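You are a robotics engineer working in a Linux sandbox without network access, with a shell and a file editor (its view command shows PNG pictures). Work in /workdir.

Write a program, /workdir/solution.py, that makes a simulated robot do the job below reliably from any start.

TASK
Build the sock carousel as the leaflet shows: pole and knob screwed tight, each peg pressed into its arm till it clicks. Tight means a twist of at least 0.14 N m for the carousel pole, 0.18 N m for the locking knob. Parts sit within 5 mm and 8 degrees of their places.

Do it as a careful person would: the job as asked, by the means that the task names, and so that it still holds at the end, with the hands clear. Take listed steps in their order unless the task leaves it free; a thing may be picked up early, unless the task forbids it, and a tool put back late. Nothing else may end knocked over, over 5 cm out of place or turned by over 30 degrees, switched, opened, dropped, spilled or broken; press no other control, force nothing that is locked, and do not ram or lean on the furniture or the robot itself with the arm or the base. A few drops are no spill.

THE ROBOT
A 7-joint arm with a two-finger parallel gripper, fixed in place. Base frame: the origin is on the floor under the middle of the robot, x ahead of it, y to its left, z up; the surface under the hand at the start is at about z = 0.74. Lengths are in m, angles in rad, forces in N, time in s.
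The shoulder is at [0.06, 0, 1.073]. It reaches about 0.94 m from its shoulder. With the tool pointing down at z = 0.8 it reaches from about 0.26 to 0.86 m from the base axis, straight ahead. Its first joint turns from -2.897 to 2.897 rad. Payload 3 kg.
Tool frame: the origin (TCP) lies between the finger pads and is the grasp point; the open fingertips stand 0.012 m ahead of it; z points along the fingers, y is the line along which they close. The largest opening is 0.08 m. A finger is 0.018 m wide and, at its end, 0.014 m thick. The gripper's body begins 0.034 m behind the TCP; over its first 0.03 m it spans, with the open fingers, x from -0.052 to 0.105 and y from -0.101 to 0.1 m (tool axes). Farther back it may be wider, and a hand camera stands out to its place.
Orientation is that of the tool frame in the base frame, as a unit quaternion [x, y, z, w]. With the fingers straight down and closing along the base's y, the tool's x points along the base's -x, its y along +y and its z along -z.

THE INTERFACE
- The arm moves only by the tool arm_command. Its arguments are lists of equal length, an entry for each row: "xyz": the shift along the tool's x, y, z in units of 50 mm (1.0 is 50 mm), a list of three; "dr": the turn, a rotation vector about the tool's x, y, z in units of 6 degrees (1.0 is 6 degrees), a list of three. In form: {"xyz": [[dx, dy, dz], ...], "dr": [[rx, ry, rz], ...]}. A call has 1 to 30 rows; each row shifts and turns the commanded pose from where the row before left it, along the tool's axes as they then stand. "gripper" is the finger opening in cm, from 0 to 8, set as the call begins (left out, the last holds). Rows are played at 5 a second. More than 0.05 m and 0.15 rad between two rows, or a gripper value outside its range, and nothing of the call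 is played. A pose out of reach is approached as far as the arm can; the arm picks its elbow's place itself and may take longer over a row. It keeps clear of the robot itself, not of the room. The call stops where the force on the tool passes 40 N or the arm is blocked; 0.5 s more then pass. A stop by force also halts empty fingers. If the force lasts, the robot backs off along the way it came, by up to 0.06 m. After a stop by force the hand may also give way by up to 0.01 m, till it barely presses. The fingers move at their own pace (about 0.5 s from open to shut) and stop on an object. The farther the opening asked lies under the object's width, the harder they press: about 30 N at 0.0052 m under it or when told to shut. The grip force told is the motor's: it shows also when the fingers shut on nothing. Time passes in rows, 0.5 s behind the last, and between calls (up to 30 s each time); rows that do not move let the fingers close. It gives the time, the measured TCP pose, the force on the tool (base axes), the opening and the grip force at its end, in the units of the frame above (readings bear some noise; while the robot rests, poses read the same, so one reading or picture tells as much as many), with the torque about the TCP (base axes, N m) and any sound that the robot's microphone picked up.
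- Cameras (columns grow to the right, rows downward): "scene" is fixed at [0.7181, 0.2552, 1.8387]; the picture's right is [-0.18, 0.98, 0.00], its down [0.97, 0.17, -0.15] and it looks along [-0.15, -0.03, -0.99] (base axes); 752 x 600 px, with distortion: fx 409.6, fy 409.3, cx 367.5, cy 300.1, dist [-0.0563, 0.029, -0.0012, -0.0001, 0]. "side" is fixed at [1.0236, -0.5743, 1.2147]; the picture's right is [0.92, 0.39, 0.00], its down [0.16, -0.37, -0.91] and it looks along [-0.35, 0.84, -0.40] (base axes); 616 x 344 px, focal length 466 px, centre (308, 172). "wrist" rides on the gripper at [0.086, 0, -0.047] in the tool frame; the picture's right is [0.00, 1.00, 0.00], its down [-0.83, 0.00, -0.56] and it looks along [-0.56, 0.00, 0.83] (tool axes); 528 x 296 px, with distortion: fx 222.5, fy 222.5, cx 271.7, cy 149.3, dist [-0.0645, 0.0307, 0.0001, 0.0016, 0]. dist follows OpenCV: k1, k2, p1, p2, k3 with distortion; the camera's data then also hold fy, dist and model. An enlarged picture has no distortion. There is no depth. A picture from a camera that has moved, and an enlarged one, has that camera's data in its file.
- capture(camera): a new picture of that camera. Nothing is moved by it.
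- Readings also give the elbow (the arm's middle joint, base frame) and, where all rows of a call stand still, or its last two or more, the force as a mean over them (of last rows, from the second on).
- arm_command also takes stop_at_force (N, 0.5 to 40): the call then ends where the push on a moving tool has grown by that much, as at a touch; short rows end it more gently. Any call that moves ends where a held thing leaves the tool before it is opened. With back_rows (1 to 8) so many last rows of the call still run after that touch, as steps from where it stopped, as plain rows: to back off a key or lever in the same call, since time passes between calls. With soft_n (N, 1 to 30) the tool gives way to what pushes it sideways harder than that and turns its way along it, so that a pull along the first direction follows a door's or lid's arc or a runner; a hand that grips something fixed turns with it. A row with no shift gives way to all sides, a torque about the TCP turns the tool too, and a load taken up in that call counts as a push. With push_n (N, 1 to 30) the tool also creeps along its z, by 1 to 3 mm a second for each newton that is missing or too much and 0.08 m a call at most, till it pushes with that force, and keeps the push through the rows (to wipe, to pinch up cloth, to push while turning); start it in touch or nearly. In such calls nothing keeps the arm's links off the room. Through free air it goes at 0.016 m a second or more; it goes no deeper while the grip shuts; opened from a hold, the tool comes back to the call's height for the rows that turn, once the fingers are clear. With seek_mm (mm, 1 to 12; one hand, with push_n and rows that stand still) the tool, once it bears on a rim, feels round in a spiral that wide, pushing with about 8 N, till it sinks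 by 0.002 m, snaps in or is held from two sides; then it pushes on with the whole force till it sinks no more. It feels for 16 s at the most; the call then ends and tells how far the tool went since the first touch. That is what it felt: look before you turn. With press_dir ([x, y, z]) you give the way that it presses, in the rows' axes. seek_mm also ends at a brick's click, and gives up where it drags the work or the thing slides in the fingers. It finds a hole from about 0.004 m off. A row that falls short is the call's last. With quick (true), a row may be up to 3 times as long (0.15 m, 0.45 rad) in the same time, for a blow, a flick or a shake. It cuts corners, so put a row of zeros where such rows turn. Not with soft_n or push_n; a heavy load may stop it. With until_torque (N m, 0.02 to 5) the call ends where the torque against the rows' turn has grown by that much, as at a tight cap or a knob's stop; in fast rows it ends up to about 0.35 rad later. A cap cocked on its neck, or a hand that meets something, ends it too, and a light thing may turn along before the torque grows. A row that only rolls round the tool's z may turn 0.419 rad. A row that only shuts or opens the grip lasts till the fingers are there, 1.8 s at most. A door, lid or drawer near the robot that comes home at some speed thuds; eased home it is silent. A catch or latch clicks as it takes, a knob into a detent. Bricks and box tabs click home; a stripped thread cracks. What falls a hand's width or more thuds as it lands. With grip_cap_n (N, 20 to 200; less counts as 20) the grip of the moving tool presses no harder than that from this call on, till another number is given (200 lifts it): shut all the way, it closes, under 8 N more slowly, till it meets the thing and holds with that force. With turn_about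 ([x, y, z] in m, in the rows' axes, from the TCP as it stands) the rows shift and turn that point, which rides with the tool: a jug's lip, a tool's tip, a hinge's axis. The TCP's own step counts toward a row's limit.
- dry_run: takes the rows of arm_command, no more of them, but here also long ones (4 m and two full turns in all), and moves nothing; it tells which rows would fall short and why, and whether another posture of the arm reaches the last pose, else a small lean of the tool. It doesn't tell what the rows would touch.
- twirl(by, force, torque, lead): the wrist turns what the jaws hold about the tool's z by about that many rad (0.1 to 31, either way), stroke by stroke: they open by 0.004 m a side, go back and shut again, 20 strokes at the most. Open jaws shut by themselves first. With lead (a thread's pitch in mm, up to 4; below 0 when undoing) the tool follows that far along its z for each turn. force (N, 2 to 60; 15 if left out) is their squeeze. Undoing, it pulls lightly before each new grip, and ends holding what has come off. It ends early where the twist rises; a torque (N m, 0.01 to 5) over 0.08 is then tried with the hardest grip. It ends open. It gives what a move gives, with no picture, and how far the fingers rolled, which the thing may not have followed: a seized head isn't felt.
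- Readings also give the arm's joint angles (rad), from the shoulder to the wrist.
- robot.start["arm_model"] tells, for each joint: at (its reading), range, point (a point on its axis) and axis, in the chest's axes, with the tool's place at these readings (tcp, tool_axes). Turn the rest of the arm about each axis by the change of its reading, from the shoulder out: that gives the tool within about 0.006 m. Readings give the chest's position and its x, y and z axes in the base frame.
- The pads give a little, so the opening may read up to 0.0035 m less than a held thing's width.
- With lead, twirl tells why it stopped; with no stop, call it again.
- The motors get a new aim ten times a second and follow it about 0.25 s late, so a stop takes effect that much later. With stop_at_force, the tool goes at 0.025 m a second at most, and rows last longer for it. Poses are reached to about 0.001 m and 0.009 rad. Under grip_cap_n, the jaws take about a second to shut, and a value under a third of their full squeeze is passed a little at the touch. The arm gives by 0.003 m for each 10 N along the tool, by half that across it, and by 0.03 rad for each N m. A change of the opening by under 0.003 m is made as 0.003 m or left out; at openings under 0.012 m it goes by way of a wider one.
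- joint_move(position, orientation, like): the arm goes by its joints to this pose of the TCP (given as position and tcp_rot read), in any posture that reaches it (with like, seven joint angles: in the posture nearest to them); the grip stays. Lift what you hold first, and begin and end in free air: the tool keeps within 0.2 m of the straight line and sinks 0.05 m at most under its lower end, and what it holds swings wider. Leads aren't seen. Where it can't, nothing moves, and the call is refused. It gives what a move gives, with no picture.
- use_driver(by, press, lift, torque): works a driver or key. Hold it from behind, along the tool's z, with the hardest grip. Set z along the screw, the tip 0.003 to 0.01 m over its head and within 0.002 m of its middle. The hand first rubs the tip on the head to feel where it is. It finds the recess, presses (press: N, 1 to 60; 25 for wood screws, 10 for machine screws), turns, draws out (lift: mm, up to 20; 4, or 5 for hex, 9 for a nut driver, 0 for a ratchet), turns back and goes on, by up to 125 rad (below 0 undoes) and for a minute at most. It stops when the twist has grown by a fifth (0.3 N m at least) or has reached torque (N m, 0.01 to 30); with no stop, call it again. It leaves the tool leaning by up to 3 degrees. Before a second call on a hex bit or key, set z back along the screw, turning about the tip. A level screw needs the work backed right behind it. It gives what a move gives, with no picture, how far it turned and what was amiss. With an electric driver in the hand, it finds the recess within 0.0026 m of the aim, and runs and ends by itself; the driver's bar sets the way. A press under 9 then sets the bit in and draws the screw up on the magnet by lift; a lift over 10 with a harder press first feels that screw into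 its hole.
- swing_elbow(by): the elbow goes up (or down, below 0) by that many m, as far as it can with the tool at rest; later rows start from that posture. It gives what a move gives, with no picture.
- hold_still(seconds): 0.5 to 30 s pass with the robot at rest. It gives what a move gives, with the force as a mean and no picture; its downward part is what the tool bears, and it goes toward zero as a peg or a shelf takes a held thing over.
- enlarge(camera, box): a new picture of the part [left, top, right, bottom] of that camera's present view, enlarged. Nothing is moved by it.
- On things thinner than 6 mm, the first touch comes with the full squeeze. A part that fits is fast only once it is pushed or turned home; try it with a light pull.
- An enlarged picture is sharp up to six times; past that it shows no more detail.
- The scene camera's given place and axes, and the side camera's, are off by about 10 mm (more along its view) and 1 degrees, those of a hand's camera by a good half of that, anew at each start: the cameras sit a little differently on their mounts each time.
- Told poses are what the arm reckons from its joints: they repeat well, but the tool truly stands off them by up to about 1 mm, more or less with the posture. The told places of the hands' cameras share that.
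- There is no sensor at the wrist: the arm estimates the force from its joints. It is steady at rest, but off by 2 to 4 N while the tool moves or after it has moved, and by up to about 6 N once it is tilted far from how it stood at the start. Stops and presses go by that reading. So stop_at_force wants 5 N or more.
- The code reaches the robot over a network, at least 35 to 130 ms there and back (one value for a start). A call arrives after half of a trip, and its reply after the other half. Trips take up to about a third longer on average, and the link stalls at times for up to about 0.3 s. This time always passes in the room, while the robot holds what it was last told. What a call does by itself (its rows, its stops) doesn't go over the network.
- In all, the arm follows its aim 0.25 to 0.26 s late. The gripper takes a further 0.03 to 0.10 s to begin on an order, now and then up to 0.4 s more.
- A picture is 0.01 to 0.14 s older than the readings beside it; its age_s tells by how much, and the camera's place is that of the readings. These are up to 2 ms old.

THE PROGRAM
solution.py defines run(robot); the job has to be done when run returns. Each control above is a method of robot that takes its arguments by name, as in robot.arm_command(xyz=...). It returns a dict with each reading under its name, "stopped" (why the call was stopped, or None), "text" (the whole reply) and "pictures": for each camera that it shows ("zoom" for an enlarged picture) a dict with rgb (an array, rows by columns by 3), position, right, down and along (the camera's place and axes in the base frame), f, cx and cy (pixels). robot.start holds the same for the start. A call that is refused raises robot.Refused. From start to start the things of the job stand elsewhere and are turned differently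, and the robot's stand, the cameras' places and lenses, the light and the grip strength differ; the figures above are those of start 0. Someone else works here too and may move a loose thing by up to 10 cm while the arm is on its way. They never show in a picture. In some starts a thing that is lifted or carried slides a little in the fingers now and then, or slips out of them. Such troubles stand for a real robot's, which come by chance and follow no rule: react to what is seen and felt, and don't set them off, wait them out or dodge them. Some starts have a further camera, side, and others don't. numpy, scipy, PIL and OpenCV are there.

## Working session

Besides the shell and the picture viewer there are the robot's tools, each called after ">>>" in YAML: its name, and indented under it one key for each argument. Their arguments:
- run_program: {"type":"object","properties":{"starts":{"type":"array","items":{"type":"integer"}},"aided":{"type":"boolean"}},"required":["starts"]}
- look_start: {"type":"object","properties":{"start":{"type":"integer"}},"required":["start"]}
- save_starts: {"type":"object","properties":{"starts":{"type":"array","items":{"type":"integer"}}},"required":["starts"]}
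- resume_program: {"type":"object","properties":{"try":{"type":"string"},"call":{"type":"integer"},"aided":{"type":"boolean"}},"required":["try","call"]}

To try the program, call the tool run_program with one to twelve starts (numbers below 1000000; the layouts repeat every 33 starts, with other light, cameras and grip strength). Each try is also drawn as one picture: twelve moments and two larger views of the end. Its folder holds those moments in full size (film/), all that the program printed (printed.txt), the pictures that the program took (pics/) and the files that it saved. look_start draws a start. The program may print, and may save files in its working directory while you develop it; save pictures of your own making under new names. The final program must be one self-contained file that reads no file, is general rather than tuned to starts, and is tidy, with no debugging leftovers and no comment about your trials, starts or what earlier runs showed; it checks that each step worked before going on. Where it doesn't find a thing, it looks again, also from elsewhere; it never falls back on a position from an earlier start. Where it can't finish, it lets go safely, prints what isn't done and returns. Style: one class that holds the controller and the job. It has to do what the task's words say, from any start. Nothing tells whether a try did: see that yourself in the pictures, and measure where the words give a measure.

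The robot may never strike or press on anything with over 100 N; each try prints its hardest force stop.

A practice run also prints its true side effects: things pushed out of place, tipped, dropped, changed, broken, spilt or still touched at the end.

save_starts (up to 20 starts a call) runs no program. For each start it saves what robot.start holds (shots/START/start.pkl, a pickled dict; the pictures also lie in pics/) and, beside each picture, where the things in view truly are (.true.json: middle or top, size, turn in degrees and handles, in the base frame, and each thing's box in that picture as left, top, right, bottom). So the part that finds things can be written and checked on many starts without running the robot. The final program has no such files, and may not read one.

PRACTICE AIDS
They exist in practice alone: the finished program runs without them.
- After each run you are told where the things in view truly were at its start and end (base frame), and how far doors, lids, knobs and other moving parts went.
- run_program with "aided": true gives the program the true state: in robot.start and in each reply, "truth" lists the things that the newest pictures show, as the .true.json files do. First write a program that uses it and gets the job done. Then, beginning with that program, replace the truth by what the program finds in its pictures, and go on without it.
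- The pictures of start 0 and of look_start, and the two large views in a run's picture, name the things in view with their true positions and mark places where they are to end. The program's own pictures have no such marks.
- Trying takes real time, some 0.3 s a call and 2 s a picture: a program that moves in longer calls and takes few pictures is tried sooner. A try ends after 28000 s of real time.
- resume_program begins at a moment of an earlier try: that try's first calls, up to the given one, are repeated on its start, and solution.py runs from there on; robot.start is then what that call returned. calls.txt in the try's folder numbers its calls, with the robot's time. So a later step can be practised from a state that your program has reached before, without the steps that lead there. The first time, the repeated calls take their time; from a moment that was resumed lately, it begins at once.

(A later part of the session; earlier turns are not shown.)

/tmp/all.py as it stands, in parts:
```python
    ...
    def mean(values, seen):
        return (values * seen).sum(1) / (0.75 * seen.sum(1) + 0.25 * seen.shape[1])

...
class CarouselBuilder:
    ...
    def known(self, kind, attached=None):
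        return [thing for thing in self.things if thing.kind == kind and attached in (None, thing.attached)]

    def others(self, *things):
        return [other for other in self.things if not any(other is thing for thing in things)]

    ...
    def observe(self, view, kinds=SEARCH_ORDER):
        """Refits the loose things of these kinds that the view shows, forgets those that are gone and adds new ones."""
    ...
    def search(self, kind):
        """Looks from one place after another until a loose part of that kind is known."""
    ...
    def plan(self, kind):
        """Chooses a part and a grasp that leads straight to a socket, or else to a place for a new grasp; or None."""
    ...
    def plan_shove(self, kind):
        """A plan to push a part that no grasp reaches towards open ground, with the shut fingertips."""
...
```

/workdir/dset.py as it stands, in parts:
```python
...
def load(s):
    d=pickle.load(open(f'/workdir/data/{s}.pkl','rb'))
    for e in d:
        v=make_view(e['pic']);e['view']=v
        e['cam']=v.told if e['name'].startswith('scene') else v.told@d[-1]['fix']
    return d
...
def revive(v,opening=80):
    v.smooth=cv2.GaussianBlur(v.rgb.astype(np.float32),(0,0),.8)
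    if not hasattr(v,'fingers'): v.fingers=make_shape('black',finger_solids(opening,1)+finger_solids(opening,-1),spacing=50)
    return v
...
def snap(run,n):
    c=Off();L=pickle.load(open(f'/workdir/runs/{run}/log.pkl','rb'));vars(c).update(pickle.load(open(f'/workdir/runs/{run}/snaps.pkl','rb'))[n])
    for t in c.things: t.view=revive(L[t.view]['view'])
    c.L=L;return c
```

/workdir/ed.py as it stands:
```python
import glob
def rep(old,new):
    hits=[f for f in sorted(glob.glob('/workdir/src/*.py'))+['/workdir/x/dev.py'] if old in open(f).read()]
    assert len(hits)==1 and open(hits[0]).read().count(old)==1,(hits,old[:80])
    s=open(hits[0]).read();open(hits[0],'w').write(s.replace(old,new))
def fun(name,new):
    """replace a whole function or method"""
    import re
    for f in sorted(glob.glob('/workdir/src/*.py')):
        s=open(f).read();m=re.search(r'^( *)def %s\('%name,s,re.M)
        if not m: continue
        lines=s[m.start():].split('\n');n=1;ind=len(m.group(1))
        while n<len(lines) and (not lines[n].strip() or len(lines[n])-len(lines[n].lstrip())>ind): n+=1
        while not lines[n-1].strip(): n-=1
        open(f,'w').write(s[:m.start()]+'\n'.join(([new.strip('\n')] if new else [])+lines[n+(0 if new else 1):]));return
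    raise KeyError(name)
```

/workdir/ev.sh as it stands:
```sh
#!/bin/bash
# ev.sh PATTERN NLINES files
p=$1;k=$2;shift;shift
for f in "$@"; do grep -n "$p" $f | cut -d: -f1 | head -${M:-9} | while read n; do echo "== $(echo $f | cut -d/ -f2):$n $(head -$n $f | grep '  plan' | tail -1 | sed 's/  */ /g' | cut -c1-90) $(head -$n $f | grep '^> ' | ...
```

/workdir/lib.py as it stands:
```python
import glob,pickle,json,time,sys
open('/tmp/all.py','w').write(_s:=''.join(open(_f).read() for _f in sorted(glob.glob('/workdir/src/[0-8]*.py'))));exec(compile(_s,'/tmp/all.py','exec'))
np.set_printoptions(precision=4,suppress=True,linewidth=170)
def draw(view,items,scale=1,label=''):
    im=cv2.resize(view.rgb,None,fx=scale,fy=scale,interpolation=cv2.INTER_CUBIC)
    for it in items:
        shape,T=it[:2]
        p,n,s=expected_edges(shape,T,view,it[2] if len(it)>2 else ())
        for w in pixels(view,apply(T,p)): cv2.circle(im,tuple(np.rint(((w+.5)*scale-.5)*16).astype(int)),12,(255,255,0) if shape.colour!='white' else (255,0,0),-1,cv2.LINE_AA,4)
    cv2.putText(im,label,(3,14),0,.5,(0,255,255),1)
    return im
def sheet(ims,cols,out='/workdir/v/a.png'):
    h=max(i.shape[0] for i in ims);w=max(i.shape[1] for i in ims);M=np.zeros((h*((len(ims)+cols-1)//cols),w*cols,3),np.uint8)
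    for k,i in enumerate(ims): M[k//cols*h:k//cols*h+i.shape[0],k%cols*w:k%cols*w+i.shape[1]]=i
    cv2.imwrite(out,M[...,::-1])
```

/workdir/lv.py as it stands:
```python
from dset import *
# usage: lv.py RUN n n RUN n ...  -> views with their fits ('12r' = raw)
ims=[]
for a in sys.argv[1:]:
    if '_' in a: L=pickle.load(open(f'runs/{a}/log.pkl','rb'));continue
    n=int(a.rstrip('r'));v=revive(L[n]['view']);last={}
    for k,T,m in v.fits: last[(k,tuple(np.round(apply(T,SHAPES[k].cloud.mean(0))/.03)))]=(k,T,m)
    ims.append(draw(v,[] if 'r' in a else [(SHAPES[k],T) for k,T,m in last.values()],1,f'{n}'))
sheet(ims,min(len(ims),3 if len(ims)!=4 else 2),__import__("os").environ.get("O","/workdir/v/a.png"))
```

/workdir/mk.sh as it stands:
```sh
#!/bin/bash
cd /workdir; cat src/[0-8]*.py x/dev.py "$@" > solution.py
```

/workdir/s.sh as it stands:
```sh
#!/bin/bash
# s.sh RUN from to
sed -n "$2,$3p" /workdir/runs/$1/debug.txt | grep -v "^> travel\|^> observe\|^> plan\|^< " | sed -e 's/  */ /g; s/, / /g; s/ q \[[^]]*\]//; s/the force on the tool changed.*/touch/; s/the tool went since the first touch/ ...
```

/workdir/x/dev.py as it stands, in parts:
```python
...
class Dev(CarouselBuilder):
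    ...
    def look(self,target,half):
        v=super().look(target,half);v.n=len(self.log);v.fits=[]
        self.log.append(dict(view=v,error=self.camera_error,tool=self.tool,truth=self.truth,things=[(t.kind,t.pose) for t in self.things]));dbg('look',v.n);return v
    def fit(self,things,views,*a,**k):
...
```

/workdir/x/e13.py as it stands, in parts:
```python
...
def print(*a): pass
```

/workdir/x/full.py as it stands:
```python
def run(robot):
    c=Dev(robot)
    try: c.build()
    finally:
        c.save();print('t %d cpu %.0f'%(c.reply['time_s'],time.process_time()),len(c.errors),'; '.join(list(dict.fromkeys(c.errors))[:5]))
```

```bash
cd /workdir; ls -la runs/035_start69 | head; tail -5 runs/035_start69/debug.txt | cut -c1-200; cat runs/035_start69/printed.txt | tail; tail -3 runs/035_start69/calls.txt | cut -c1-200; free -m; nproc; cat /sys/fs/cgroup/memory.max /sys/fs/cgroup/memory.peak /sys/fs/cgroup/memory.events 2>/dev/null; dmesg 2>/dev/null | tail -5; df -h /workdir | tail -1; du -sh runs; cat src/00_head.py
```

```text
total 1512
drwxr-xr-x   4 agent agent    4096 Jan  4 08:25 .
drwxr-xr-x 123 agent agent    4096 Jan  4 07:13 ..
-rw-r--r--   1 agent agent    8550 Jan  1  1970 calls.txt
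-rw-r--r--   1 agent agent   59498 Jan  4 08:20 debug.txt
drwxr-xr-x   2 agent agent    4096 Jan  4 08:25 film
-rw-r--r--   1 agent agent 1335050 Jan  1  1970 film.png
drwxr-xr-x   2 agent agent    4096 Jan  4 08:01 pics
-rw-r--r--   1 agent agent       0 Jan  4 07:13 printed.txt
-rw-r--r--   1 agent agent  118699 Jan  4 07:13 solution.py
> attach peg
> pick peg
> plan peg
  plan peg [635.  56. 756.] c3.9 slant 15 lean 0 w60 o74 rough stage 2 in_hand [-0.5 30.  10.4]
< plan cpu 20.3
376 805.3 s arm_command
377 805.4 s enlarge
378 836.5 s arm_command
               total        used        free      shared  buff/cache   available
Mem:            3984         315        3714          13         157        3669
Swap:              0           0           0
2
/dev/vda        252G  6.6G   75G   9% /
4.9G	runs
"""Builds the sock carousel: pole, hub, five arms, knob, five pegs.

Parts are found by their colours and measured by fitting their shapes to the edges in the pictures.
Grasps are chosen by a search that checks reach and clearance; every step is checked before the next.
"""
import itertools
from types import SimpleNamespace as Record

import cv2
import numpy as np
from scipy.optimize import least_squares
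from scipy.spatial import ConvexHull, cKDTree
from scipy.spatial.transform import Rotation

MM = 0.001
DEG = np.pi / 180
X, Y, Z = np.eye(3)
TABLE = 0.74
TRAY_FLOOR = TABLE + 4 * MM
```

```bash
cd /workdir && cat > /tmp/e.py <<'E'
from ed import *
rep("self.log.append(dict(view=v,","w=copy.copy(v);w.smooth=None;self.log.append(dict(view=w,")
E
PYTHONPATH=$PYTHONPATH:. python3 /tmp/e.py; sed -i "s/print('t %d cpu %.0f'%(c.reply\['time_s'\],time.process_time())/import resource;print('t %d cpu %.0f MB %d'%(c.reply['time_s'],time.process_time(),resource.getrusage(0).ru_maxrss\/1024)/" x/full.py; cat x/full.py
cat > a3.py <<'E'
from dset import *
import time,resource,tracemalloc
S=pickle.load(open('runs/035_start70/snaps.pkl','rb'));ks=list(S)[-8:];del S
for n in ks:
    c=snap('035_start70',n);c.L=None
    if not c.known('peg',False) or c.held: continue
    tracemalloc.start();t=time.time();p=c.plan('peg') or c.plan_shove('peg');print(n,'peak MB',tracemalloc.get_traced_memory()[1]/1e6,time.time()-t);tracemalloc.stop()
c=snap('035_start70',ks[0]);v=revive(c.L[10]['view']);c.L=None;c.things=c.others(*c.known('peg'),*c.known('peg tray'))
tracemalloc.start();c.observe(v);print('observe',tracemalloc.get_traced_memory()[1]/1e6)
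E
OMP_NUM_THREADS=1 python3 a3.py 2>&1 | tail; grep -n "^@\|^!\|  plan\|40 N" runs/035_start70/debug.txt | sed 's/  */ /g' | cut -c1-150 | grep -B3 "^[0-9]*:!\|40 N" | head -40
```

```text
def run(robot):
    c=Dev(robot)
    try: c.build()
    finally:
        c.save();import resource;print('t %d cpu %.0f MB %d'%(c.reply['time_s'],time.process_time(),resource.getrusage(0).ru_maxrss/1024),len(c.errors),'; '.join(list(dict.fromkeys(c.errors))[:5]))
373 peak MB 47.538568 74.45208215713501
408 peak MB 36.590779 36.98191738128662
419 peak MB 36.591454 37.39764046669006
430 peak MB 36.531473 40.99312448501587
447 peak MB 41.470569 19.200921058654785
462 peak MB 41.471165 18.665963649749756
observe 28.643562
220:@ 100 advance arm 0
224: plan arm [252. 487. 753.] c0.7 slant 0 lean 0 w7 o21 2 in_hand [-50. -0. 14.]
238: plan arm [253. 487. 753.] c0.2 slant 0 lean 0 w7 o21 2 in_hand [-50.1 0. 13.6]
269:! insert RuntimeError('the arm does not go in')
--
898: plan peg [683. 12. 755.] c5.7 slant 38 lean 0 w28 o42 rough stage 3 in_hand [ 24.6 -33.4 37.8]
910: plan peg [683. 11. 756.] c5.1 slant 30 lean 0 w28 o42 rough stage 3 in_hand [ 27.9 -33.3 34.5]
916: .428 1162.2 [681.6 30.4 769.2] F [-1.4, -0.4, -2.4] Mz 0.03 o 0.0 q [0.1, 0.8, 0.1, 1.7, -0.6, 1.0, -0.7] stopped in row 1: the force on the tool
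919:! pick RuntimeError('the fingers did not close on the peg')
--
971: plan shove [671. -3. 762.] [23. 13. 0.] slant 52 c-4.5
979: plan none [array([672., 12., 754.])]
981: plan shove [671. -3. 762.] [23. 13. 0.] slant 52 c-4.5
989:! pick RuntimeError('the fingers met something')
--
1038: plan shove [671. -3. 762.] [23. 13. 0.] slant 52 c-4.1
1046: plan none [array([672., 12., 754.])]
1048: plan shove [671. -3. 762.] [23. 13. 0.] slant 52 c-4.1
1056:! pick RuntimeError('the fingers met something')
--
1105: plan shove [671. -3. 762.] [23. 13. 0.] slant 52 c-4.0
1113: plan none [array([672., 12., 754.])]
1115: plan shove [671. -3. 762.] [23. 13. 0.] slant 52 c-4.0
1123:! pick RuntimeError('the peg had to be pushed free')
```

```bash
cd /workdir && ./s.sh 035_start70 246 285 | cut -c1-130; ./s.sh 035_start70 913 919| cut -c1-130; ./s.sh 035_start70 982 989| cut -c1-130;./s.sh 035_start70 1116 1123| cut -c1-130; M=3 ./ev.sh "^! " 5 runs/035_start73/debug.txt runs/035_start71/debug.txt
```

```text
 .109 312.4 [ 442.4 359.4 1001.2] F [-0.2 0.6 -0.9] Mz -0.21 o 0.007
look 24
 fit hub [24] match [0.93] n 202 [0.3 0.9 0.1] [-0. 0. 0. 0.] at [480. 313.6 891.8] tilt 0.0
 .111 314.3 [530.4 318.1 966.8] F [-0.4 -1.2 -0.4] Mz -0.12 o 0.007
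 .112 315.7 [529.3 317.6 947.4] F [-1.4 0.0 -1.0] Mz 0.03 o 0.007
look 25
look 26
 fit arm [25 26] match [1. 0.96] n 426 [ 0.8 -0.1 0.1] [-0.1 0.3 0.4 0. ] at [479.5 313.7 934.1] tilt 0.3
 fit hub [25] match [1.] n 3 [ 0.1 -0.2 -0. ] [-0. 0. -0.2 -0. ] at [480.2 313.4 891.7] tilt 0.0
 .115 316.7 [529. 317.3 940. ] F [-0.1 0.4 -1.4] Mz 0.11 o 0.007
look 27
look 28
 fit arm [27 28] match [0.93 0.97] n 421 [ 0.6 -0.1 -0. ] [ 0. 0.4 -0.5 -0. ] at [479.3 312.9 925.8] tilt 0.7
 fit hub [27] match [1.] n 1 [-0.1 -0.2 0. ] [ 0. -0. 0. 0.] at [479.9 313.4 891.8] tilt 0.0
 .118 317.8 [530.1 318.4 934.6] F [-0.4 0.2 -1.6] Mz 0.11 o 0.007
 .119 318.6 [530.3 318.4 935.9] F [-0.4 0.0 -1.6] Mz 0.01 o 0.007
 .120 319.3 [529.6 317.4 936.1] F [-0.7 0.3 -1.5] Mz -0.04 o 0.007
 .121 320.1 [530. 317.8 935.4] F [-0.7 -0.3 -1.0] Mz -0.07 o 0.007
 .122 321.4 [530.3 317.6 930.9] F [-1.1 -0.5 0.7] Mz -0.08 o 0.007 stopped in row 3: touch
 .123 338.5 [533.4 315.7 930.4] F [0.9 1.6 5.1] Mz -0.33 o 0.007 went: [0.0027 -0.002 -0.0005]
 .124 339.6 [533.2 315.8 930.1] F [-0.4 0.3 0.4] Mz -0.29 o 0.007 stopped in row 2: touch
 .125 341.7 [532.2 314.6 968.2] F [-0.1 -0.7 -1.2] Mz -0.06 o 0.007
! insert RuntimeError('the arm does not go in')
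@ 125 advance arm 1
> attach arm
> insert
> view_from 0.17
 .126 344.1 [ 441.2 359. 1001.1] F [0.6 0.8 0.5] Mz -0.1 o 0.007
look 29
 fit hub [29] match [0.92] n 202 [-0.4 -0.1 0.1] [ -0. -0. -11.4 -0. ] at [479.6 313.5 891.9] tilt 0.0
 .128 346.8 [529.6 306.9 967.8] F [1.2 -0.8 0.4] Mz -0.05 o 0.007
 .129 348.2 [528.8 307.2 948.3] F [0.7 -0.8 0.6] Mz 0.04 o 0.007
look 30
look 31
 fit arm [30 31] match [1. 1.] n 427 [-0. 0.1 -0.1] [ 0. 0.3 1.8 -0. ] at [478. 312.4 936.4] tilt 2.1
 fit hub [30] match [0.33] n 6 [-0. -0.1 -0. ] [ 0. -0. -0.1 -0. ] at [479.6 313.4 891.9] tilt 0.0
 .132 349.2 [529.4 307.3 940.8] F [0.4 0.3 0.5] Mz 0.02 o 0.007
 .425 1156.4 [687.8 46.1 840.9] F [-2.2 0.2 -1.6] Mz -0.01 o 0.0415
 .426 1158.7 [687.9 46. 801.3] F [-2.0 0.1 -1.8] Mz 0.09 o 0.0415
 .427 1161.1 [681.5 27.5 766.5] F [-1.5 0.5 0.0] Mz 0.03 o 0.0415
 .428 1162.2 [681.6 30.4 769.2] F [-1.4 -0.4 -2.4] Mz 0.03 o 0.0 stopped in row 1: the force on the tool passed its limit at 40 N 
 .429 1163.4 [681.4 29.7 769.6] F [-1.4 0.2 -1.6] Mz 0.08 o 0.0415
 .430 1164.5 [686.8 46.2 841.6] F [-2.1 0.5 -2.1] Mz 0.02 o 0.0415
! pick RuntimeError('the fingers did not close on the peg')
 .443 1278.5 [623.7 -56.5 798.4] F [2.2 -2.0 0.5] Mz 0.34 o 0.0
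 .444 1279.5 [624.5 -56.7 798.4] F [2.0 -2.0 0.2] Mz 0.33 o 0.0
 .445 1282.6 [648.1 -15.6 761.7] F [1.6 -3.5 -0.1] Mz 0.46 o 0.0
 .446 1284.1 [656.3 -11.5 762.1] F [1.9 -2.1 0.1] Mz 0.45 o 0.0 stopped in row 2: touch
 .447 1285.9 [624.1 -57.3 798.4] F [3.1 -1.6 0.2] Mz 0.37 o 0.0
! pick RuntimeError('the fingers met something')
 .473 1445.9 [624.9 -56.6 798.7] F [3.0 -0.8 0.2] Mz 0.48 o 0.0
 .474 1446.8 [624.6 -56.5 798.7] F [3.0 -0.5 0.4] Mz 0.47 o 0.0
 .475 1450.0 [647.3 -15.7 761.2] F [2.5 -1.9 0.3] Mz 0.54 o 0.0
 .476 1451.8 [670. -3.2 761.8] F [2.0 -1.0 0.0] Mz 0.38 o 0.0
 .477 1456.3 [623.3 -56.7 798.6] F [2.8 -1.4 -1.9] Mz 0.41 o 0.0
! pick RuntimeError('the peg had to be pushed free')
== 035_start73:916  plan shove [714. 36. 767.] [-42. 24. 0.] slant 52 c-3.8 > plan_shove peg
 .400 1073.6 [728.9 -26.2 805.1] F [0.2 -1.9 -1.7] o 0.0
 .402 1080.6 [732.1 -28.7 803.8] F [0.3 -0.9 -1.1] o 0.0
 .403 1083.9 [755.6 11.5 766.8] F [-1.9 -1.5 -0.3] o 0.0
 .404 1085.5 [748.2 16.3 767.7] F [-1.2 -0.8 0.1] o 0.0 stopped in row 2: the force on the tool changed by as much as was asked
 .405 1087.3 [731.8 -28.5 802.7] F [-1.0 -0.8 -1.5] o 0.0
== 035_start73:954  plan shove [730. 25. 769.] [-13. 13. 0.] slant 0 c-4.2 > plan_shove peg
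 .409 1111.6 [743.4 11.7 828.9] F [0.6 -1.1 -0.9] o 0.0
 .411 1117.1 [743. 11.9 828.4] F [0.6 -0.9 -1.1] o 0.0
 .412 1120.3 [742.9 11.3 768.1] F [0.5 -1.1 -0.5] o 0.0
 .413 1121.9 [729.5 24.6 768.5] F [0.0 -0.8 -0.4] o 0.0
 .414 1126.1 [742.7 11.4 828.6] F [-0.2 -0.8 -1.4] o 0.0
== 035_start71:979  plan shove [759. -9. 766.] [13. 23. 0.] slant 52 c-3.1 > plan_shove peg
 .441 1231.3 [725.1 -87. 803.4] F [-0.1 -0.3 0.5] o 0.0
 .443 1242.0 [722.1 -73. 803. ] F [-0.6 -1.1 0.9] o 0.0
 .444 1245.2 [746.2 -31.8 766.1] F [0.2 -1.2 1.1] o 0.0
 .445 1247.3 [758.6 -11.1 767.7] F [-1.2 -3.2 2.7] o 0.0 stopped in row 3: the force on the tool changed by as much as was asked
 .446 1251.7 [721.4 -72. 801.9] F [0.6 -0.5 0.0] o 0.0
```

```bash
cd /workdir && python3 lv.py 035_start70 24 27 28 29
```

```text
(no output)
```

View /workdir/v/a.png

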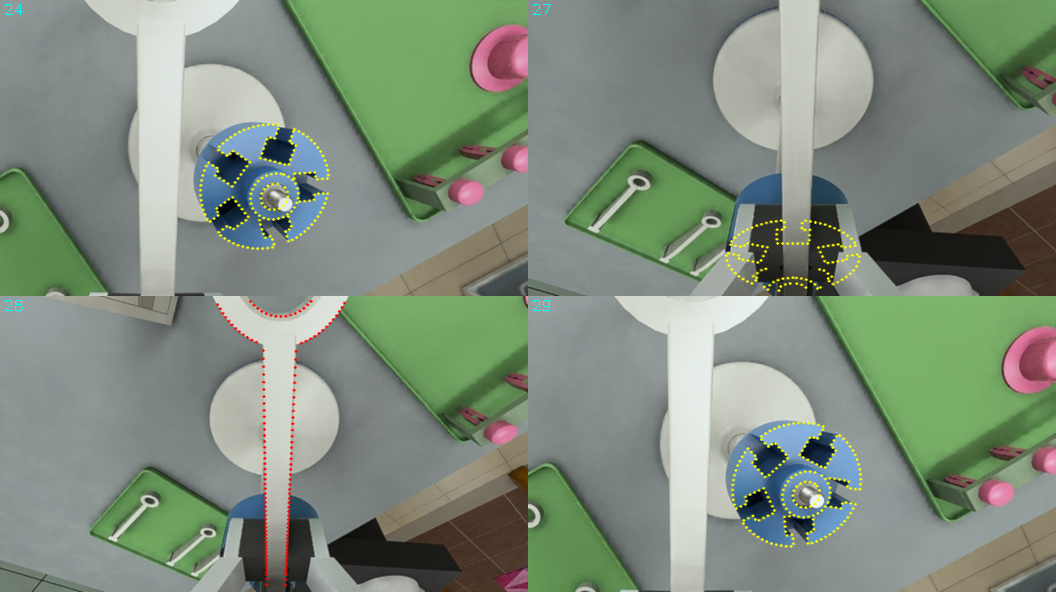

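```bash
cd /workdir && cat > a4.py <<'E'
import glob,re,numpy as np
for f in sorted(glob.glob('runs/035*/debug.txt')+glob.glob('runs/032*/debug.txt')):
    mode=None;tw=[];out=[];kn=[];press=[];pf=0
    for l in open(f):
        if l.startswith('> tighten_pole'): mode='t';tw=[]
        if l.startswith('> twirl knob'): mode='k'
        if l.startswith('> press_peg'): mode='p';pf=0;ck=0
        if mode=='t' and l.startswith('   .'):
            m=re.search(r'Mz ([-\d.]+) o ([\d.]+)',l);tw.append((float(m.group(1)),float(m.group(2))))
        if mode=='t' and l.startswith(('@','> twirl')):
            mode=None;a=np.array(tw);i=np.flatnonzero((a[:,1]<.04));i=i[i>3]
            out.append('%.2f/%d'%(a[i[-4:],0].mean()-a[i[0]-4:i[0],0].mean(),len(i)))
        if mode=='k' and 'rolled' in l: kn.append(re.sub(r'.*q \[.*?\] ','',l.strip()))
        if mode=='p' and l.startswith('   .'):
            pf=max(pf,float(re.search(r'F \[.*, (.*?)\] Mz',l).group(1)));ck+='heard' in l
        if mode=='p' and l.startswith('> locate'): mode=None;press.append('%d%s'%(pf,'c'*ck))
    print(f[9:17],'pole',out,'knob',len(kn),re.sub(r'the twist |fingers |they ','',kn[-1])[:95],'|',*press)
E
python3 a4.py
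```

```text
start34/ pole ['0.28/8'] knob 2 rolled: 16.982 strokes: 7 stopped: at the wrist rose to the torque asked for | 16c 16c 15c 20c 9c
start35/ pole ['0.71/5'] knob 2 rolled: 19.024 strokes: 9 stopped: at the wrist rose to the torque asked for | 14c 20c 16c 14c 16c
start36/ pole ['0.30/5'] knob 2 rolled: 17.506 strokes: 8 stopped: at the wrist rose to the torque asked for | 13c 16c 15c 15c 16c
start39/ pole ['0.32/5'] knob 2 rolled: 16.354 strokes: 7 stopped: at the wrist rose to the torque asked for | 14c 17c 13c 18c 19c
start42/ pole ['0.29/10'] knob 2 rolled: 17.837 strokes: 8 stopped: at the wrist rose to the torque asked for | 22c 17c 14c 13c 15c
start43/ pole ['0.28/5'] knob 2 rolled: 18.431 strokes: 9 stopped: at the wrist rose to the torque asked for | 13c 17c 21c 15c
start44/ pole ['0.30/5'] knob 2 rolled: 19.443 strokes: 9 stopped: at the wrist rose to the torque asked for | 15c 16c 15c 13c 16c
start45/ pole ['0.23/10'] knob 2 rolled: 18.815 strokes: 9 stopped: at the wrist rose to the torque asked for | 16c 16c 14c 12c 16c
start47/ pole ['0.34/8'] knob 2 rolled: 18.588 strokes: 9 stopped: at the wrist rose to the torque asked for | 14c 14c 8c 18c 11c
start50/ pole ['0.52/5'] knob 2 rolled: 19.111 strokes: 8 stopped: at the wrist rose to the torque asked for | 20c 16c 20c 14c 20c
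start49/ pole ['0.39/5'] knob 2 rolled: 18.71 strokes: 8 stopped: at the wrist rose to the torque asked for | 14c 14c 18c 17c 8c
start51/ pole ['0.50/5'] knob 2 rolled: 17.698 strokes: 9 stopped: at the wrist rose to the torque asked for | 19c 16c 20c 16c 9c
start52/ pole ['0.30/9'] knob 2 rolled: 16.336 strokes: 8 stopped: at the wrist rose to the torque asked for | 20c 15c 18c 20c 14c
start66/ pole ['0.24/5'] knob 2 rolled: 18.71 strokes: 9 stopped: at the wrist rose to the torque asked for | 16c 16c 18c 15c 9c
start67/ pole ['0.30/10'] knob 2 rolled: 16.266 strokes: 7 stopped: at the wrist rose to the torque asked for | 18c 18c 8c 16c 22c
start68/ pole ['0.27/5'] knob 3 rolled: 0.017 strokes: 2 stopped: at the wrist rose to the torque asked for | 19c 6c 20c 18c 12c
start69/ pole ['0.28/5'] knob 2 rolled: 17.488 strokes: 8 stopped: at the wrist rose to the torque asked for | 19c 20c 17c 13c
start70/ pole ['0.46/5'] knob 2 rolled: 18.884 strokes: 8 stopped: at the wrist rose to the torque asked for | 17c 13c 17c 18c 14c
start71/ pole ['0.27/7'] knob 3 rolled: 5.864 strokes: 5 stopped: at the wrist rose to the torque asked for | 17c 12c 12c 19c 21c
start73/ pole ['0.28/6'] knob 2 rolled: 16.249 strokes: 7 stopped: at the wrist rose to the torque asked for | 14c 17c 11c 13c 21c
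start76/ pole ['0.30/8'] knob 2 rolled: 16.249 strokes: 7 stopped: at the wrist rose to the torque asked for | 14c 16c 15c 14c 12c
start78/ pole ['0.27/9'] knob 2 rolled: 18.71 strokes: 8 stopped: at the wrist rose to the torque asked for | 17c 13c 7c 17c 9c
```

```bash
cd /workdir && ./mk.sh x/full.py && rm -rf runs/00* runs/01*
```

```text
(no output)
```

>>> run_program:
  starts: [69,72,74,75,77,79,80,81,82,84]

```text
start 69: the program ran to its end; ended at 188 s after 88 calls; force stops 0; side effects: none; picture: runs/036_start69/film.png
truly, at the start (base frame, m): weighted carousel foot middle [0.442, 0.372, 0.761], turned 133.0 degrees; slotted hub middle [0.669, 0.248, 0.764], turned -50.0 degrees; carousel arm middle [0.212, 0.47, 0.755], turned -33.0 degrees; carousel arm middle [0.242, 0.517, 0.755], turned -33.0 degrees; carousel arm middle [0.273, 0.563, 0.755], turned -33.0 degrees; carousel arm middle [0.304, 0.61, 0.755], turned -33.0 degrees; carousel arm middle [0.334, 0.657, 0.755], turned -33.0 degrees; carousel pole middle [0.743, 0.141, 0.759], turned 96.0 degrees; locking knob middle [0.631, 0.138, 0.76], turned -50.0 degrees; swivel peg middle [0.491, 0.164, 0.777], turned -50.0 degrees; swivel peg middle [0.524, 0.126, 0.777], turned -50.0 degrees; swivel peg middle [0.685, 0.178, 0.752], turned 118.0 degrees; swivel peg middle [0.63, 0.063, 0.752], turned 122.0 degrees; swivel peg middle [0.665, 0.057, 0.753], turned 154.0 degrees; green arm tray middle [0.273, 0.563, 0.746], turned -33.0 degrees; green peg tray middle [0.636, 0.155, 0.767], turned -50.0 degrees
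truly, at the end (base frame, m): weighted carousel foot middle [0.442, 0.372, 0.761], turned 133.0 degrees; slotted hub middle [0.669, 0.248, 0.764], turned -50.0 degrees; carousel arm middle [0.212, 0.47, 0.755], turned -33.0 degrees; carousel arm middle [0.242, 0.517, 0.755], turned -33.0 degrees; carousel arm middle [0.273, 0.563, 0.755], turned -33.0 degrees; carousel arm middle [0.304, 0.61, 0.755], turned -33.0 degrees; carousel arm middle [0.334, 0.657, 0.755], turned -33.0 degrees; carousel pole middle [0.402, 0.172, 0.755], turned 24.0 degrees; locking knob middle [0.631, 0.138, 0.76], turned -50.0 degrees; swivel peg middle [0.491, 0.164, 0.777], turned -50.0 degrees; swivel peg middle [0.524, 0.126, 0.777], turned -50.0 degrees; swivel peg middle [0.685, 0.178, 0.752], turned 118.0 degrees; swivel peg middle [0.63, 0.063, 0.752], turned 121.0 degrees; swivel peg middle [0.665, 0.057, 0.753], turned 154.0 degrees
The carousel is not finished, for the pole is not seen on the carousel. Still to be fitted: pole, hub, arm, arm, arm, arm, arm, knob, peg, peg, peg, peg, peg.
t 187 cpu 43 MB 216 13 travel@99: the pole is not in the fingers; twirl@111: the pole is not seen on the carousel; twirl@116: the pole is not seen on the carousel; twirl@123: the pole is not seen on the carousel; twirl@130: the pole is not seen on the carousel

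start 72: the program ran to its end; ended at 1122 s after 437 calls; force stops 0; side effects: none; picture: runs/036_start72/film.png
truly, at the start (base frame, m): weighted carousel foot middle [0.366, 0.599, 0.761], turned 174.0 degrees; slotted hub middle [0.569, 0.588, 0.764], turned 87.0 degrees; carousel arm middle [0.035, 0.498, 0.755], turned -19.0 degrees; carousel arm middle [0.054, 0.551, 0.755], turned -19.0 degrees; carousel arm middle [0.072, 0.604, 0.755], turned -19.0 degrees; carousel arm middle [0.09, 0.657, 0.755], turned -19.0 degrees; carousel arm middle [0.108, 0.71, 0.755], turned -19.0 degrees; carousel pole middle [0.613, 0.479, 0.759], turned -173.0 degrees; locking knob middle [0.697, 0.436, 0.76], turned -101.0 degrees; swivel peg middle [0.498, 0.424, 0.777], turned -15.0 degrees; swivel peg middle [0.546, 0.411, 0.777], turned -15.0 degrees; swivel peg middle [0.733, 0.505, 0.756], turned 165.0 degrees; swivel peg middle [0.676, 0.565, 0.752], turned -104.0 degrees; swivel peg middle [0.618, 0.524, 0.752], turned 77.0 degrees; green arm tray middle [0.072, 0.604, 0.746], turned -19.0 degrees
truly, at the end (base frame, m): weighted carousel foot middle [0.367, 0.598, 0.761], turned 173.0 degrees; slotted hub middle [0.366, 0.598, 0.91], turned -44.0 degrees; carousel arm middle [0.329, 0.525, 0.904], turned -117.0 degrees; carousel arm middle [0.285, 0.611, 0.904], turned 170.0 degrees; carousel arm middle [0.439, 0.637, 0.904], turned 28.0 degrees; carousel arm middle [0.425, 0.54, 0.904], turned -45.0 degrees; carousel arm middle [0.353, 0.679, 0.904], turned 99.0 degrees; carousel pole middle [0.367, 0.598, 0.856], turned 152.0 degrees; locking knob middle [0.367, 0.598, 0.933], turned -154.0 degrees; swivel peg middle [0.344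, 0.733, 0.885], turned -96.0 degrees; swivel peg middle [0.487, 0.662, 0.885], turned -170.0 degrees; swivel peg middle [0.304, 0.477, 0.885], turned -9.0 degrees; swivel peg middle [0.232, 0.62, 0.885], turned 157.0 degrees; swivel peg middle [0.463, 0.502, 0.885], turned -14.0 degrees
The carousel is built.
t 1121 cpu 215 MB 273 0

start 74: the program ran to its end; ended at 1083 s after 449 calls; force stops 0; side effects: none; picture: runs/036_start74/film.png
truly, at the start (base frame, m): weighted carousel foot middle [0.51, 0.287, 0.761], turned 120.0 degrees; slotted hub middle [0.723, 0.342, 0.76], turned -131.0 degrees; carousel arm middle [0.164, 0.362, 0.755], turned -52.0 degrees; carousel arm middle [0.207, 0.397, 0.755], turned -52.0 degrees; carousel arm middle [0.251, 0.432, 0.755], turned -52.0 degrees; carousel arm middle [0.295, 0.467, 0.755], turned -52.0 degrees; carousel arm middle [0.339, 0.501, 0.755], turned -52.0 degrees; carousel pole middle [0.886, 0.16, 0.83], turned -33.0 degrees; locking knob middle [0.752, 0.097, 0.76], turned -108.0 degrees; swivel peg middle [0.632, 0.079, 0.777], turned -33.0 degrees; swivel peg middle [0.675, 0.052, 0.777], turned -33.0 degrees; swivel peg middle [0.856, 0.059, 0.752], turned -115.0 degrees; swivel peg middle [0.839, 0.014, 0.753], turned 54.0 degrees; swivel peg middle [0.82, 0.136, 0.752], turned 121.0 degrees; green arm tray middle [0.251, 0.432, 0.746], turned -52.0 degrees
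truly, at the end (base frame, m): weighted carousel foot middle [0.51, 0.286, 0.761], turned 118.0 degrees; slotted hub middle [0.51, 0.287, 0.91], turned -137.0 degrees; carousel arm middle [0.45, 0.231, 0.904], turned -137.0 degrees; carousel arm middle [0.437, 0.325, 0.904], turned 152.0 degrees; carousel arm middle [0.544, 0.212, 0.904], turned -65.0 degrees; carousel arm middle [0.526, 0.367, 0.904], turned 79.0 degrees; carousel arm middle [0.592, 0.297, 0.904], turned 8.0 degrees; carousel pole middle [0.51, 0.286, 0.856], turned 161.0 degrees; locking knob middle [0.51, 0.286, 0.933], turned -27.0 degrees; swivel peg middle [0.536, 0.421, 0.885], turned 46.0 degrees; swivel peg middle [0.645, 0.304, 0.885], turned -49.0 degrees; swivel peg middle [0.389, 0.351, 0.885], turned 46.0 degrees; swivel peg middle [0.409, 0.194, 0.885], turned -42.0 degrees; swivel peg middle [0.567, 0.162, 0.885], turned -35.0 degrees
The carousel is built.
t 1082 cpu 174 MB 287 1 insert@237: the pole is not seen in its place

start 75: the program ran to its end; ended at 1212 s after 483 calls; force stops 0; side effects: none; picture: runs/036_start75/film.png
truly, at the start (base frame, m): weighted carousel foot middle [0.386, 0.582, 0.761], turned -85.0 degrees; slotted hub middle [0.57, 0.478, 0.764], turned -22.0 degrees; carousel arm middle [0.091, 0.582, 0.755], turned -7.0 degrees; carousel arm middle [0.099, 0.638, 0.755], turned -7.0 degrees; carousel arm middle [0.106, 0.694, 0.755], turned -7.0 degrees; carousel arm middle [0.113, 0.749, 0.755], turned -7.0 degrees; carousel arm middle [0.12, 0.805, 0.755], turned -7.0 degrees; carousel pole middle [0.669, 0.361, 0.759], turned -83.0 degrees; locking knob middle [0.565, 0.38, 0.76], turned 61.0 degrees; swivel peg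 middle [0.453, 0.321, 0.777], turned -22.0 degrees; swivel peg middle [0.499, 0.302, 0.777], turned -22.0 degrees; swivel peg middle [0.557, 0.301, 0.752], turned -22.0 degrees; swivel peg middle [0.768, 0.388, 0.749], turned 129.0 degrees; swivel peg middle [0.669, 0.427, 0.752], turned -34.0 degrees; green arm tray middle [0.106, 0.694, 0.746], turned -7.0 degrees
truly, at the end (base frame, m): weighted carousel foot middle [0.387, 0.581, 0.761], turned -86.0 degrees; slotted hub middle [0.387, 0.581, 0.91], turned -127.0 degrees; carousel arm middle [0.434, 0.514, 0.904], turned -55.0 degrees; carousel arm middle [0.31, 0.61, 0.904], turned 159.0 degrees; carousel arm middle [0.466, 0.604, 0.904], turned 16.0 degrees; carousel arm middle [0.39, 0.663, 0.904], turned 87.0 degrees; carousel arm middle [0.336, 0.517, 0.904], turned -129.0 degrees; carousel pole middle [0.387, 0.581, 0.856], turned 28.0 degrees; locking knob middle [0.387, 0.581, 0.933], turned -38.0 degrees; swivel peg middle [0.393, 0.718, 0.885], turned -36.0 degrees; swivel peg middle [0.519, 0.619, 0.885], turned 50.0 degrees; swivel peg middle [0.301, 0.475, 0.885], turned 1.0 degrees; swivel peg middle [0.466, 0.469, 0.885], turned -97.0 degrees; swivel peg middle [0.259, 0.629, 0.885], turned -110.0 degrees
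The carousel is built.
t 1212 cpu 281 MB 287 3 insert@251: the hub is not seen in the fingers; insert@257: the hub is not seen in the fingers; insert@1177: the peg does not go in

start 77: the program ran to its end; ended at 952 s after 417 calls; force stops 0; side effects: none; picture: runs/036_start77/film.png
truly, at the start (base frame, m): weighted carousel foot middle [0.469, 0.413, 0.761], turned -177.0 degrees; slotted hub middle [0.719, 0.306, 0.764], turned -113.0 degrees; carousel arm middle [0.162, 0.455, 0.755], turned -26.0 degrees; carousel arm middle [0.186, 0.505, 0.755], turned -26.0 degrees; carousel arm middle [0.211, 0.556, 0.755], turned -26.0 degrees; carousel arm middle [0.235, 0.606, 0.755], turned -26.0 degrees; carousel arm middle [0.259, 0.657, 0.755], turned -26.0 degrees; carousel pole middle [0.845, 0.197, 0.83], turned -8.0 degrees; locking knob middle [0.704, 0.1, 0.76], turned 51.0 degrees; swivel peg middle [0.581, 0.135, 0.777], turned -27.0 degrees; swivel peg middle [0.626, 0.113, 0.777], turned -27.0 degrees; swivel peg middle [0.77, 0.097, 0.753], turned 20.0 degrees; swivel peg middle [0.807, 0.227, 0.752], turned 172.0 degrees; swivel peg middle [0.775, 0.198, 0.752], turned -2.0 degrees
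truly, at the end (base frame, m): weighted carousel foot middle [0.469, 0.413, 0.761], turned -177.0 degrees; slotted hub middle [0.469, 0.413, 0.91], turned 14.0 degrees; carousel arm middle [0.549, 0.434, 0.904], turned 15.0 degrees; carousel arm middle [0.474, 0.495, 0.904], turned 87.0 degrees; carousel arm middle [0.417, 0.35, 0.904], turned -130.0 degrees; carousel arm middle [0.513, 0.343, 0.904], turned -58.0 degrees; carousel arm middle [0.393, 0.443, 0.904], turned 159.0 degrees; carousel pole middle [0.469, 0.413, 0.856], turned -144.0 degrees; locking knob middle [0.469, 0.413, 0.933], turned 43.0 degrees; swivel peg middle [0.601, 0.448, 0.885], turned 30.0 degrees; swivel peg middle [0.477, 0.55, 0.885], turned -6.0 degrees; swivel peg middle [0.542, 0.297, 0.885], turned 129.0 degrees; swivel peg middle [0.382, 0.308, 0.885], turned -17.0 degrees; swivel peg middle [0.342, 0.462, 0.885], turned 64.0 degrees
The carousel is built.
t 951 cpu 131 MB 274 0

start 79: the program ran to its end; ended at 1190 s after 462 calls; force stops 0; side effects: none; picture: runs/036_start79/film.png
truly, at the start (base frame, m): weighted carousel foot middle [0.338, 0.63, 0.761], turned -44.0 degrees; slotted hub middle [0.599, 0.587, 0.764], turned -23.0 degrees; carousel arm middle [0.068, 0.563, 0.755], turned -7.0 degrees; carousel arm middle [0.074, 0.619, 0.755], turned -7.0 degrees; carousel arm middle [0.081, 0.674, 0.755], turned -7.0 degrees; carousel arm middle [0.088, 0.73, 0.755], turned -7.0 degrees; carousel arm middle [0.094, 0.785, 0.755], turned -7.0 degrees; carousel pole middle [0.71, 0.46, 0.759], turned -81.0 degrees; locking knob middle [0.637, 0.487, 0.76], turned -2.0 degrees; swivel peg middle [0.524, 0.4, 0.777], turned -2.0 degrees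; swivel peg middle [0.574, 0.398, 0.777], turned -2.0 degrees; swivel peg middle [0.685, 0.364, 0.756], turned 73.0 degrees; swivel peg middle [0.667, 0.43, 0.752], turned -180.0 degrees; swivel peg middle [0.725, 0.547, 0.752], turned -106.0 degrees; green arm tray middle [0.081, 0.674, 0.746], turned -7.0 degrees
truly, at the end (base frame, m): weighted carousel foot middle [0.338, 0.63, 0.761], turned -48.0 degrees; slotted hub middle [0.338, 0.63, 0.91], turned 35.0 degrees; carousel arm middle [0.256, 0.631, 0.904], turned 180.0 degrees; carousel arm middle [0.404, 0.581, 0.904], turned -37.0 degrees; carousel arm middle [0.315, 0.709, 0.904], turned 107.0 degrees; carousel arm middle [0.406, 0.677, 0.904], turned 35.0 degrees; carousel arm middle [0.312, 0.553, 0.904], turned -109.0 degrees; carousel pole middle [0.338, 0.63, 0.856], turned 27.0 degrees; locking knob middle [0.338, 0.63, 0.933], turned -10.0 degrees; swivel peg middle [0.45, 0.709, 0.885], turned -140.0 degrees; swivel peg middle [0.299, 0.761, 0.885], turned 63.0 degrees; swivel peg middle [0.202, 0.631, 0.885], turned 137.0 degrees; swivel peg middle [0.294, 0.501, 0.885], turned 99.0 degrees; swivel peg middle [0.448, 0.548, 0.885], turned -33.0 degrees
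The carousel is built.
t 1189 cpu 304 MB 289 1 travel@1058: the peg is not in the fingers

start 80: the program ran to its end; ended at 907 s after 421 calls; force stops 0; side effects: none; picture: runs/036_start80/film.png
truly, at the start (base frame, m): weighted carousel foot middle [0.486, 0.475, 0.761], turned 98.0 degrees; slotted hub middle [0.699, 0.322, 0.764], turned -42.0 degrees; carousel arm middle [0.179, 0.573, 0.755], turned -42.0 degrees; carousel arm middle [0.217, 0.615, 0.755], turned -42.0 degrees; carousel arm middle [0.254, 0.657, 0.755], turned -42.0 degrees; carousel arm middle [0.291, 0.699, 0.755], turned -42.0 degrees; carousel arm middle [0.329, 0.74, 0.755], turned -42.0 degrees; carousel pole middle [0.798, 0.253, 0.83], turned -42.0 degrees; locking knob middle [0.728, 0.189, 0.76], turned 136.0 degrees; swivel peg middle [0.535, 0.214, 0.777], turned -42.0 degrees; swivel peg middle [0.572, 0.18, 0.777], turned -42.0 degrees; swivel peg middle [0.689, 0.238, 0.752], turned 81.0 degrees; swivel peg middle [0.815, 0.218, 0.753], turned 155.0 degrees; swivel peg middle [0.739, 0.275, 0.752], turned 65.0 degrees; green arm tray middle [0.254, 0.657, 0.746], turned -42.0 degrees
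truly, at the end (base frame, m): weighted carousel foot middle [0.485, 0.475, 0.761], turned 97.0 degrees; slotted hub middle [0.486, 0.475, 0.91], turned 160.0 degrees; carousel arm middle [0.529, 0.405, 0.904], turned -58.0 degrees; carousel arm middle [0.409, 0.506, 0.904], turned 157.0 degrees; carousel arm middle [0.49, 0.557, 0.904], turned 86.0 degrees; carousel arm middle [0.565, 0.495, 0.904], turned 14.0 degrees; carousel arm middle [0.433, 0.412, 0.904], turned -130.0 degrees; carousel pole middle [0.485, 0.475, 0.856], turned -27.0 degrees; locking knob middle [0.485, 0.475, 0.933], turned 164.0 degrees; swivel peg middle [0.618, 0.508, 0.885], turned -175.0 degrees; swivel peg middle [0.494, 0.611, 0.885], turned -112.0 degrees; swivel peg middle [0.359, 0.526, 0.885], turned 164.0 degrees; swivel peg middle [0.398, 0.37, 0.885], turned -102.0 degrees; swivel peg middle [0.558, 0.359, 0.885], turned -11.0 degrees
The carousel is built.
t 907 cpu 116 MB 282 1 travel@173: there is no free way for the hand

start 81: the program ran to its end; ended at 1141 s after 459 calls; force stops 0; side effects: none; picture: runs/036_start81/film.png
truly, at the start (base frame, m): weighted carousel foot middle [0.604, 0.447, 0.761], turned -180.0 degrees; slotted hub middle [0.831, 0.306, 0.764], turned 141.0 degrees; carousel arm middle [0.294, 0.485, 0.755], turned -33.0 degrees; carousel arm middle [0.324, 0.532, 0.755], turned -33.0 degrees; carousel arm middle [0.355, 0.579, 0.755], turned -33.0 degrees; carousel arm middle [0.385, 0.626, 0.755], turned -33.0 degrees; carousel arm middle [0.416, 0.673, 0.755], turned -33.0 degrees; carousel pole middle [0.88, 0.236, 0.759], turned 6.0 degrees; locking knob middle [0.829, 0.144, 0.76], turned -167.0 degrees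; swivel peg middle [0.675, 0.197, 0.777], turned -36.0 degrees; swivel peg middle [0.715, 0.167, 0.777], turned -36.0 degrees; swivel peg middle [0.851, 0.046, 0.757], turned -36.0 degrees; swivel peg middle [0.9, 0.18, 0.752], turned 59.0 degrees; swivel peg middle [0.801, 0.071, 0.757], turned 54.0 degrees; green arm tray middle [0.355, 0.579, 0.746], turned -33.0 degrees
truly, at the end (base frame, m): weighted carousel foot middle [0.605, 0.447, 0.761], turned 180.0 degrees; slotted hub middle [0.605, 0.447, 0.91], turned 1.0 degrees; carousel arm middle [0.539, 0.398, 0.904], turned -144.0 degrees; carousel arm middle [0.538, 0.495, 0.904], turned 144.0 degrees; carousel arm middle [0.687, 0.448, 0.904], turned 1.0 degrees; carousel arm middle [0.632, 0.369, 0.904], turned -70.0 degrees; carousel arm middle [0.629, 0.525, 0.904], turned 73.0 degrees; carousel pole middle [0.605, 0.447, 0.856], turned -38.0 degrees; locking knob middle [0.605, 0.447, 0.933], turned -3.0 degrees; swivel peg middle [0.741, 0.448, 0.885], turned -170.0 degrees; swivel peg middle [0.645, 0.577, 0.885], turned 63.0 degrees; swivel peg middle [0.494, 0.527, 0.885], turned -116.0 degrees; swivel peg middle [0.65, 0.318, 0.885], turned -147.0 degrees; swivel peg middle [0.495, 0.366, 0.885], turned -24.0 degrees
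The carousel is built.
t 1141 cpu 263 MB 284 0

start 82: the program ran to its end; ended at 1418 s after 525 calls; force stops 0; side effects: none; picture: runs/036_start82/film.png
truly, at the start (base frame, m): weighted carousel foot middle [0.45, 0.385, 0.761], turned 40.0 degrees; slotted hub middle [0.736, 0.283, 0.764], turned 16.0 degrees; carousel arm middle [0.104, 0.447, 0.755], turned -45.0 degrees; carousel arm middle [0.143, 0.487, 0.755], turned -45.0 degrees; carousel arm middle [0.183, 0.526, 0.755], turned -45.0 degrees; carousel arm middle [0.223, 0.566, 0.755], turned -45.0 degrees; carousel arm middle [0.262, 0.605, 0.755], turned -45.0 degrees; carousel pole middle [0.806, 0.202, 0.83], turned -44.0 degrees; locking knob middle [0.705, 0.187, 0.76], turned -147.0 degrees; swivel peg middle [0.541, 0.171, 0.777], turned -44.0 degrees; swivel peg middle [0.578, 0.136, 0.777], turned -44.0 degrees; swivel peg middle [0.788, 0.12, 0.759], turned 48.0 degrees; swivel peg middle [0.789, 0.066, 0.749], turned -30.0 degrees; swivel peg middle [0.672, 0.08, 0.752], turned 81.0 degrees; green peg tray middle [0.686, 0.178, 0.767], turned -44.0 degrees
truly, at the end (base frame, m): weighted carousel foot middle [0.45, 0.385, 0.761], turned 40.0 degrees; slotted hub middle [0.45, 0.385, 0.91], turned 160.0 degrees; carousel arm middle [0.496, 0.317, 0.904], turned -56.0 degrees; carousel arm middle [0.373, 0.414, 0.904], turned 159.0 degrees; carousel arm middle [0.397, 0.322, 0.904], turned -131.0 degrees; carousel arm middle [0.53, 0.407, 0.904], turned 16.0 degrees; carousel arm middle [0.454, 0.467, 0.904], turned 87.0 degrees; carousel pole middle [0.45, 0.385, 0.856], turned 82.0 degrees; locking knob middle [0.45, 0.385, 0.933], turned -108.0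 degrees; swivel peg middle [0.582, 0.421, 0.885], turned 151.0 degrees; swivel peg middle [0.457, 0.521, 0.885], turned 57.0 degrees; swivel peg middle [0.322, 0.434, 0.885], turned 77.0 degrees; swivel peg middle [0.527, 0.272, 0.885], turned -113.0 degrees; swivel peg middle [0.362, 0.281, 0.885], turned 135.0 degrees
The carousel is built.
t 1417 cpu 439 MB 299 2 insert@1257: the peg does not go in; check_seated@1284: the peg has not stayed in its place

start 84: the program ran to its end; ended at 1196 s after 474 calls; force stops 0; side effects: none; picture: runs/036_start84/film.png
truly, at the start (base frame, m): weighted carousel foot middle [0.576, 0.136, 0.761], turned 119.0 degrees; slotted hub middle [0.752, 0.024, 0.764], turned -139.0 degrees; carousel arm middle [0.308, 0.236, 0.755], turned -55.0 degrees; carousel arm middle [0.354, 0.268, 0.755], turned -55.0 degrees; carousel arm middle [0.4, 0.3, 0.755], turned -55.0 degrees; carousel arm middle [0.445, 0.333, 0.755], turned -55.0 degrees; carousel arm middle [0.491, 0.365, 0.755], turned -55.0 degrees; carousel pole middle [0.853, -0.104, 0.76], turned -70.0 degrees; locking knob middle [0.755, -0.148, 0.76], turned 137.0 degrees; swivel peg middle [0.602, -0.102, 0.777], turned -47.0 degrees; swivel peg middle [0.637, -0.139, 0.777], turned -47.0 degrees; swivel peg middle [0.654, -0.201, 0.757], turned 44.0 degrees; swivel peg middle [0.931, -0.172, 0.749], turned 159.0 degrees; swivel peg middle [0.773, -0.082, 0.752], turned 164.0 degrees; green peg tray middle [0.747, -0.103, 0.767], turned -47.0 degrees
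truly, at the end (base frame, m): weighted carousel foot middle [0.576, 0.136, 0.761], turned 119.0 degrees; slotted hub middle [0.576, 0.136, 0.91], turned -86.0 degrees; carousel arm middle [0.5, 0.105, 0.904], turned -158.0 degrees; carousel arm middle [0.524, 0.199, 0.904], turned 130.0 degrees; carousel arm middle [0.656, 0.117, 0.904], turned -13.0 degrees; carousel arm middle [0.582, 0.054, 0.904], turned -85.0 degrees; carousel arm middle [0.62, 0.205, 0.904], turned 58.0 degrees; carousel pole middle [0.576, 0.136, 0.856], turned 0.0 degrees; locking knob middle [0.576, 0.136, 0.933], turned -98.0 degrees; swivel peg middle [0.709, 0.104, 0.885], turned -172.0 degrees; swivel peg middle [0.649, 0.251, 0.885], turned -43.0 degrees; swivel peg middle [0.449, 0.085, 0.885], turned -86.0 degrees; swivel peg middle [0.587, -0.001, 0.885], turned 96.0 degrees; swivel peg middle [0.489, 0.241, 0.885], turned 40.0 degrees
The carousel is built.
t 1196 cpu 385 MB 286 0
```

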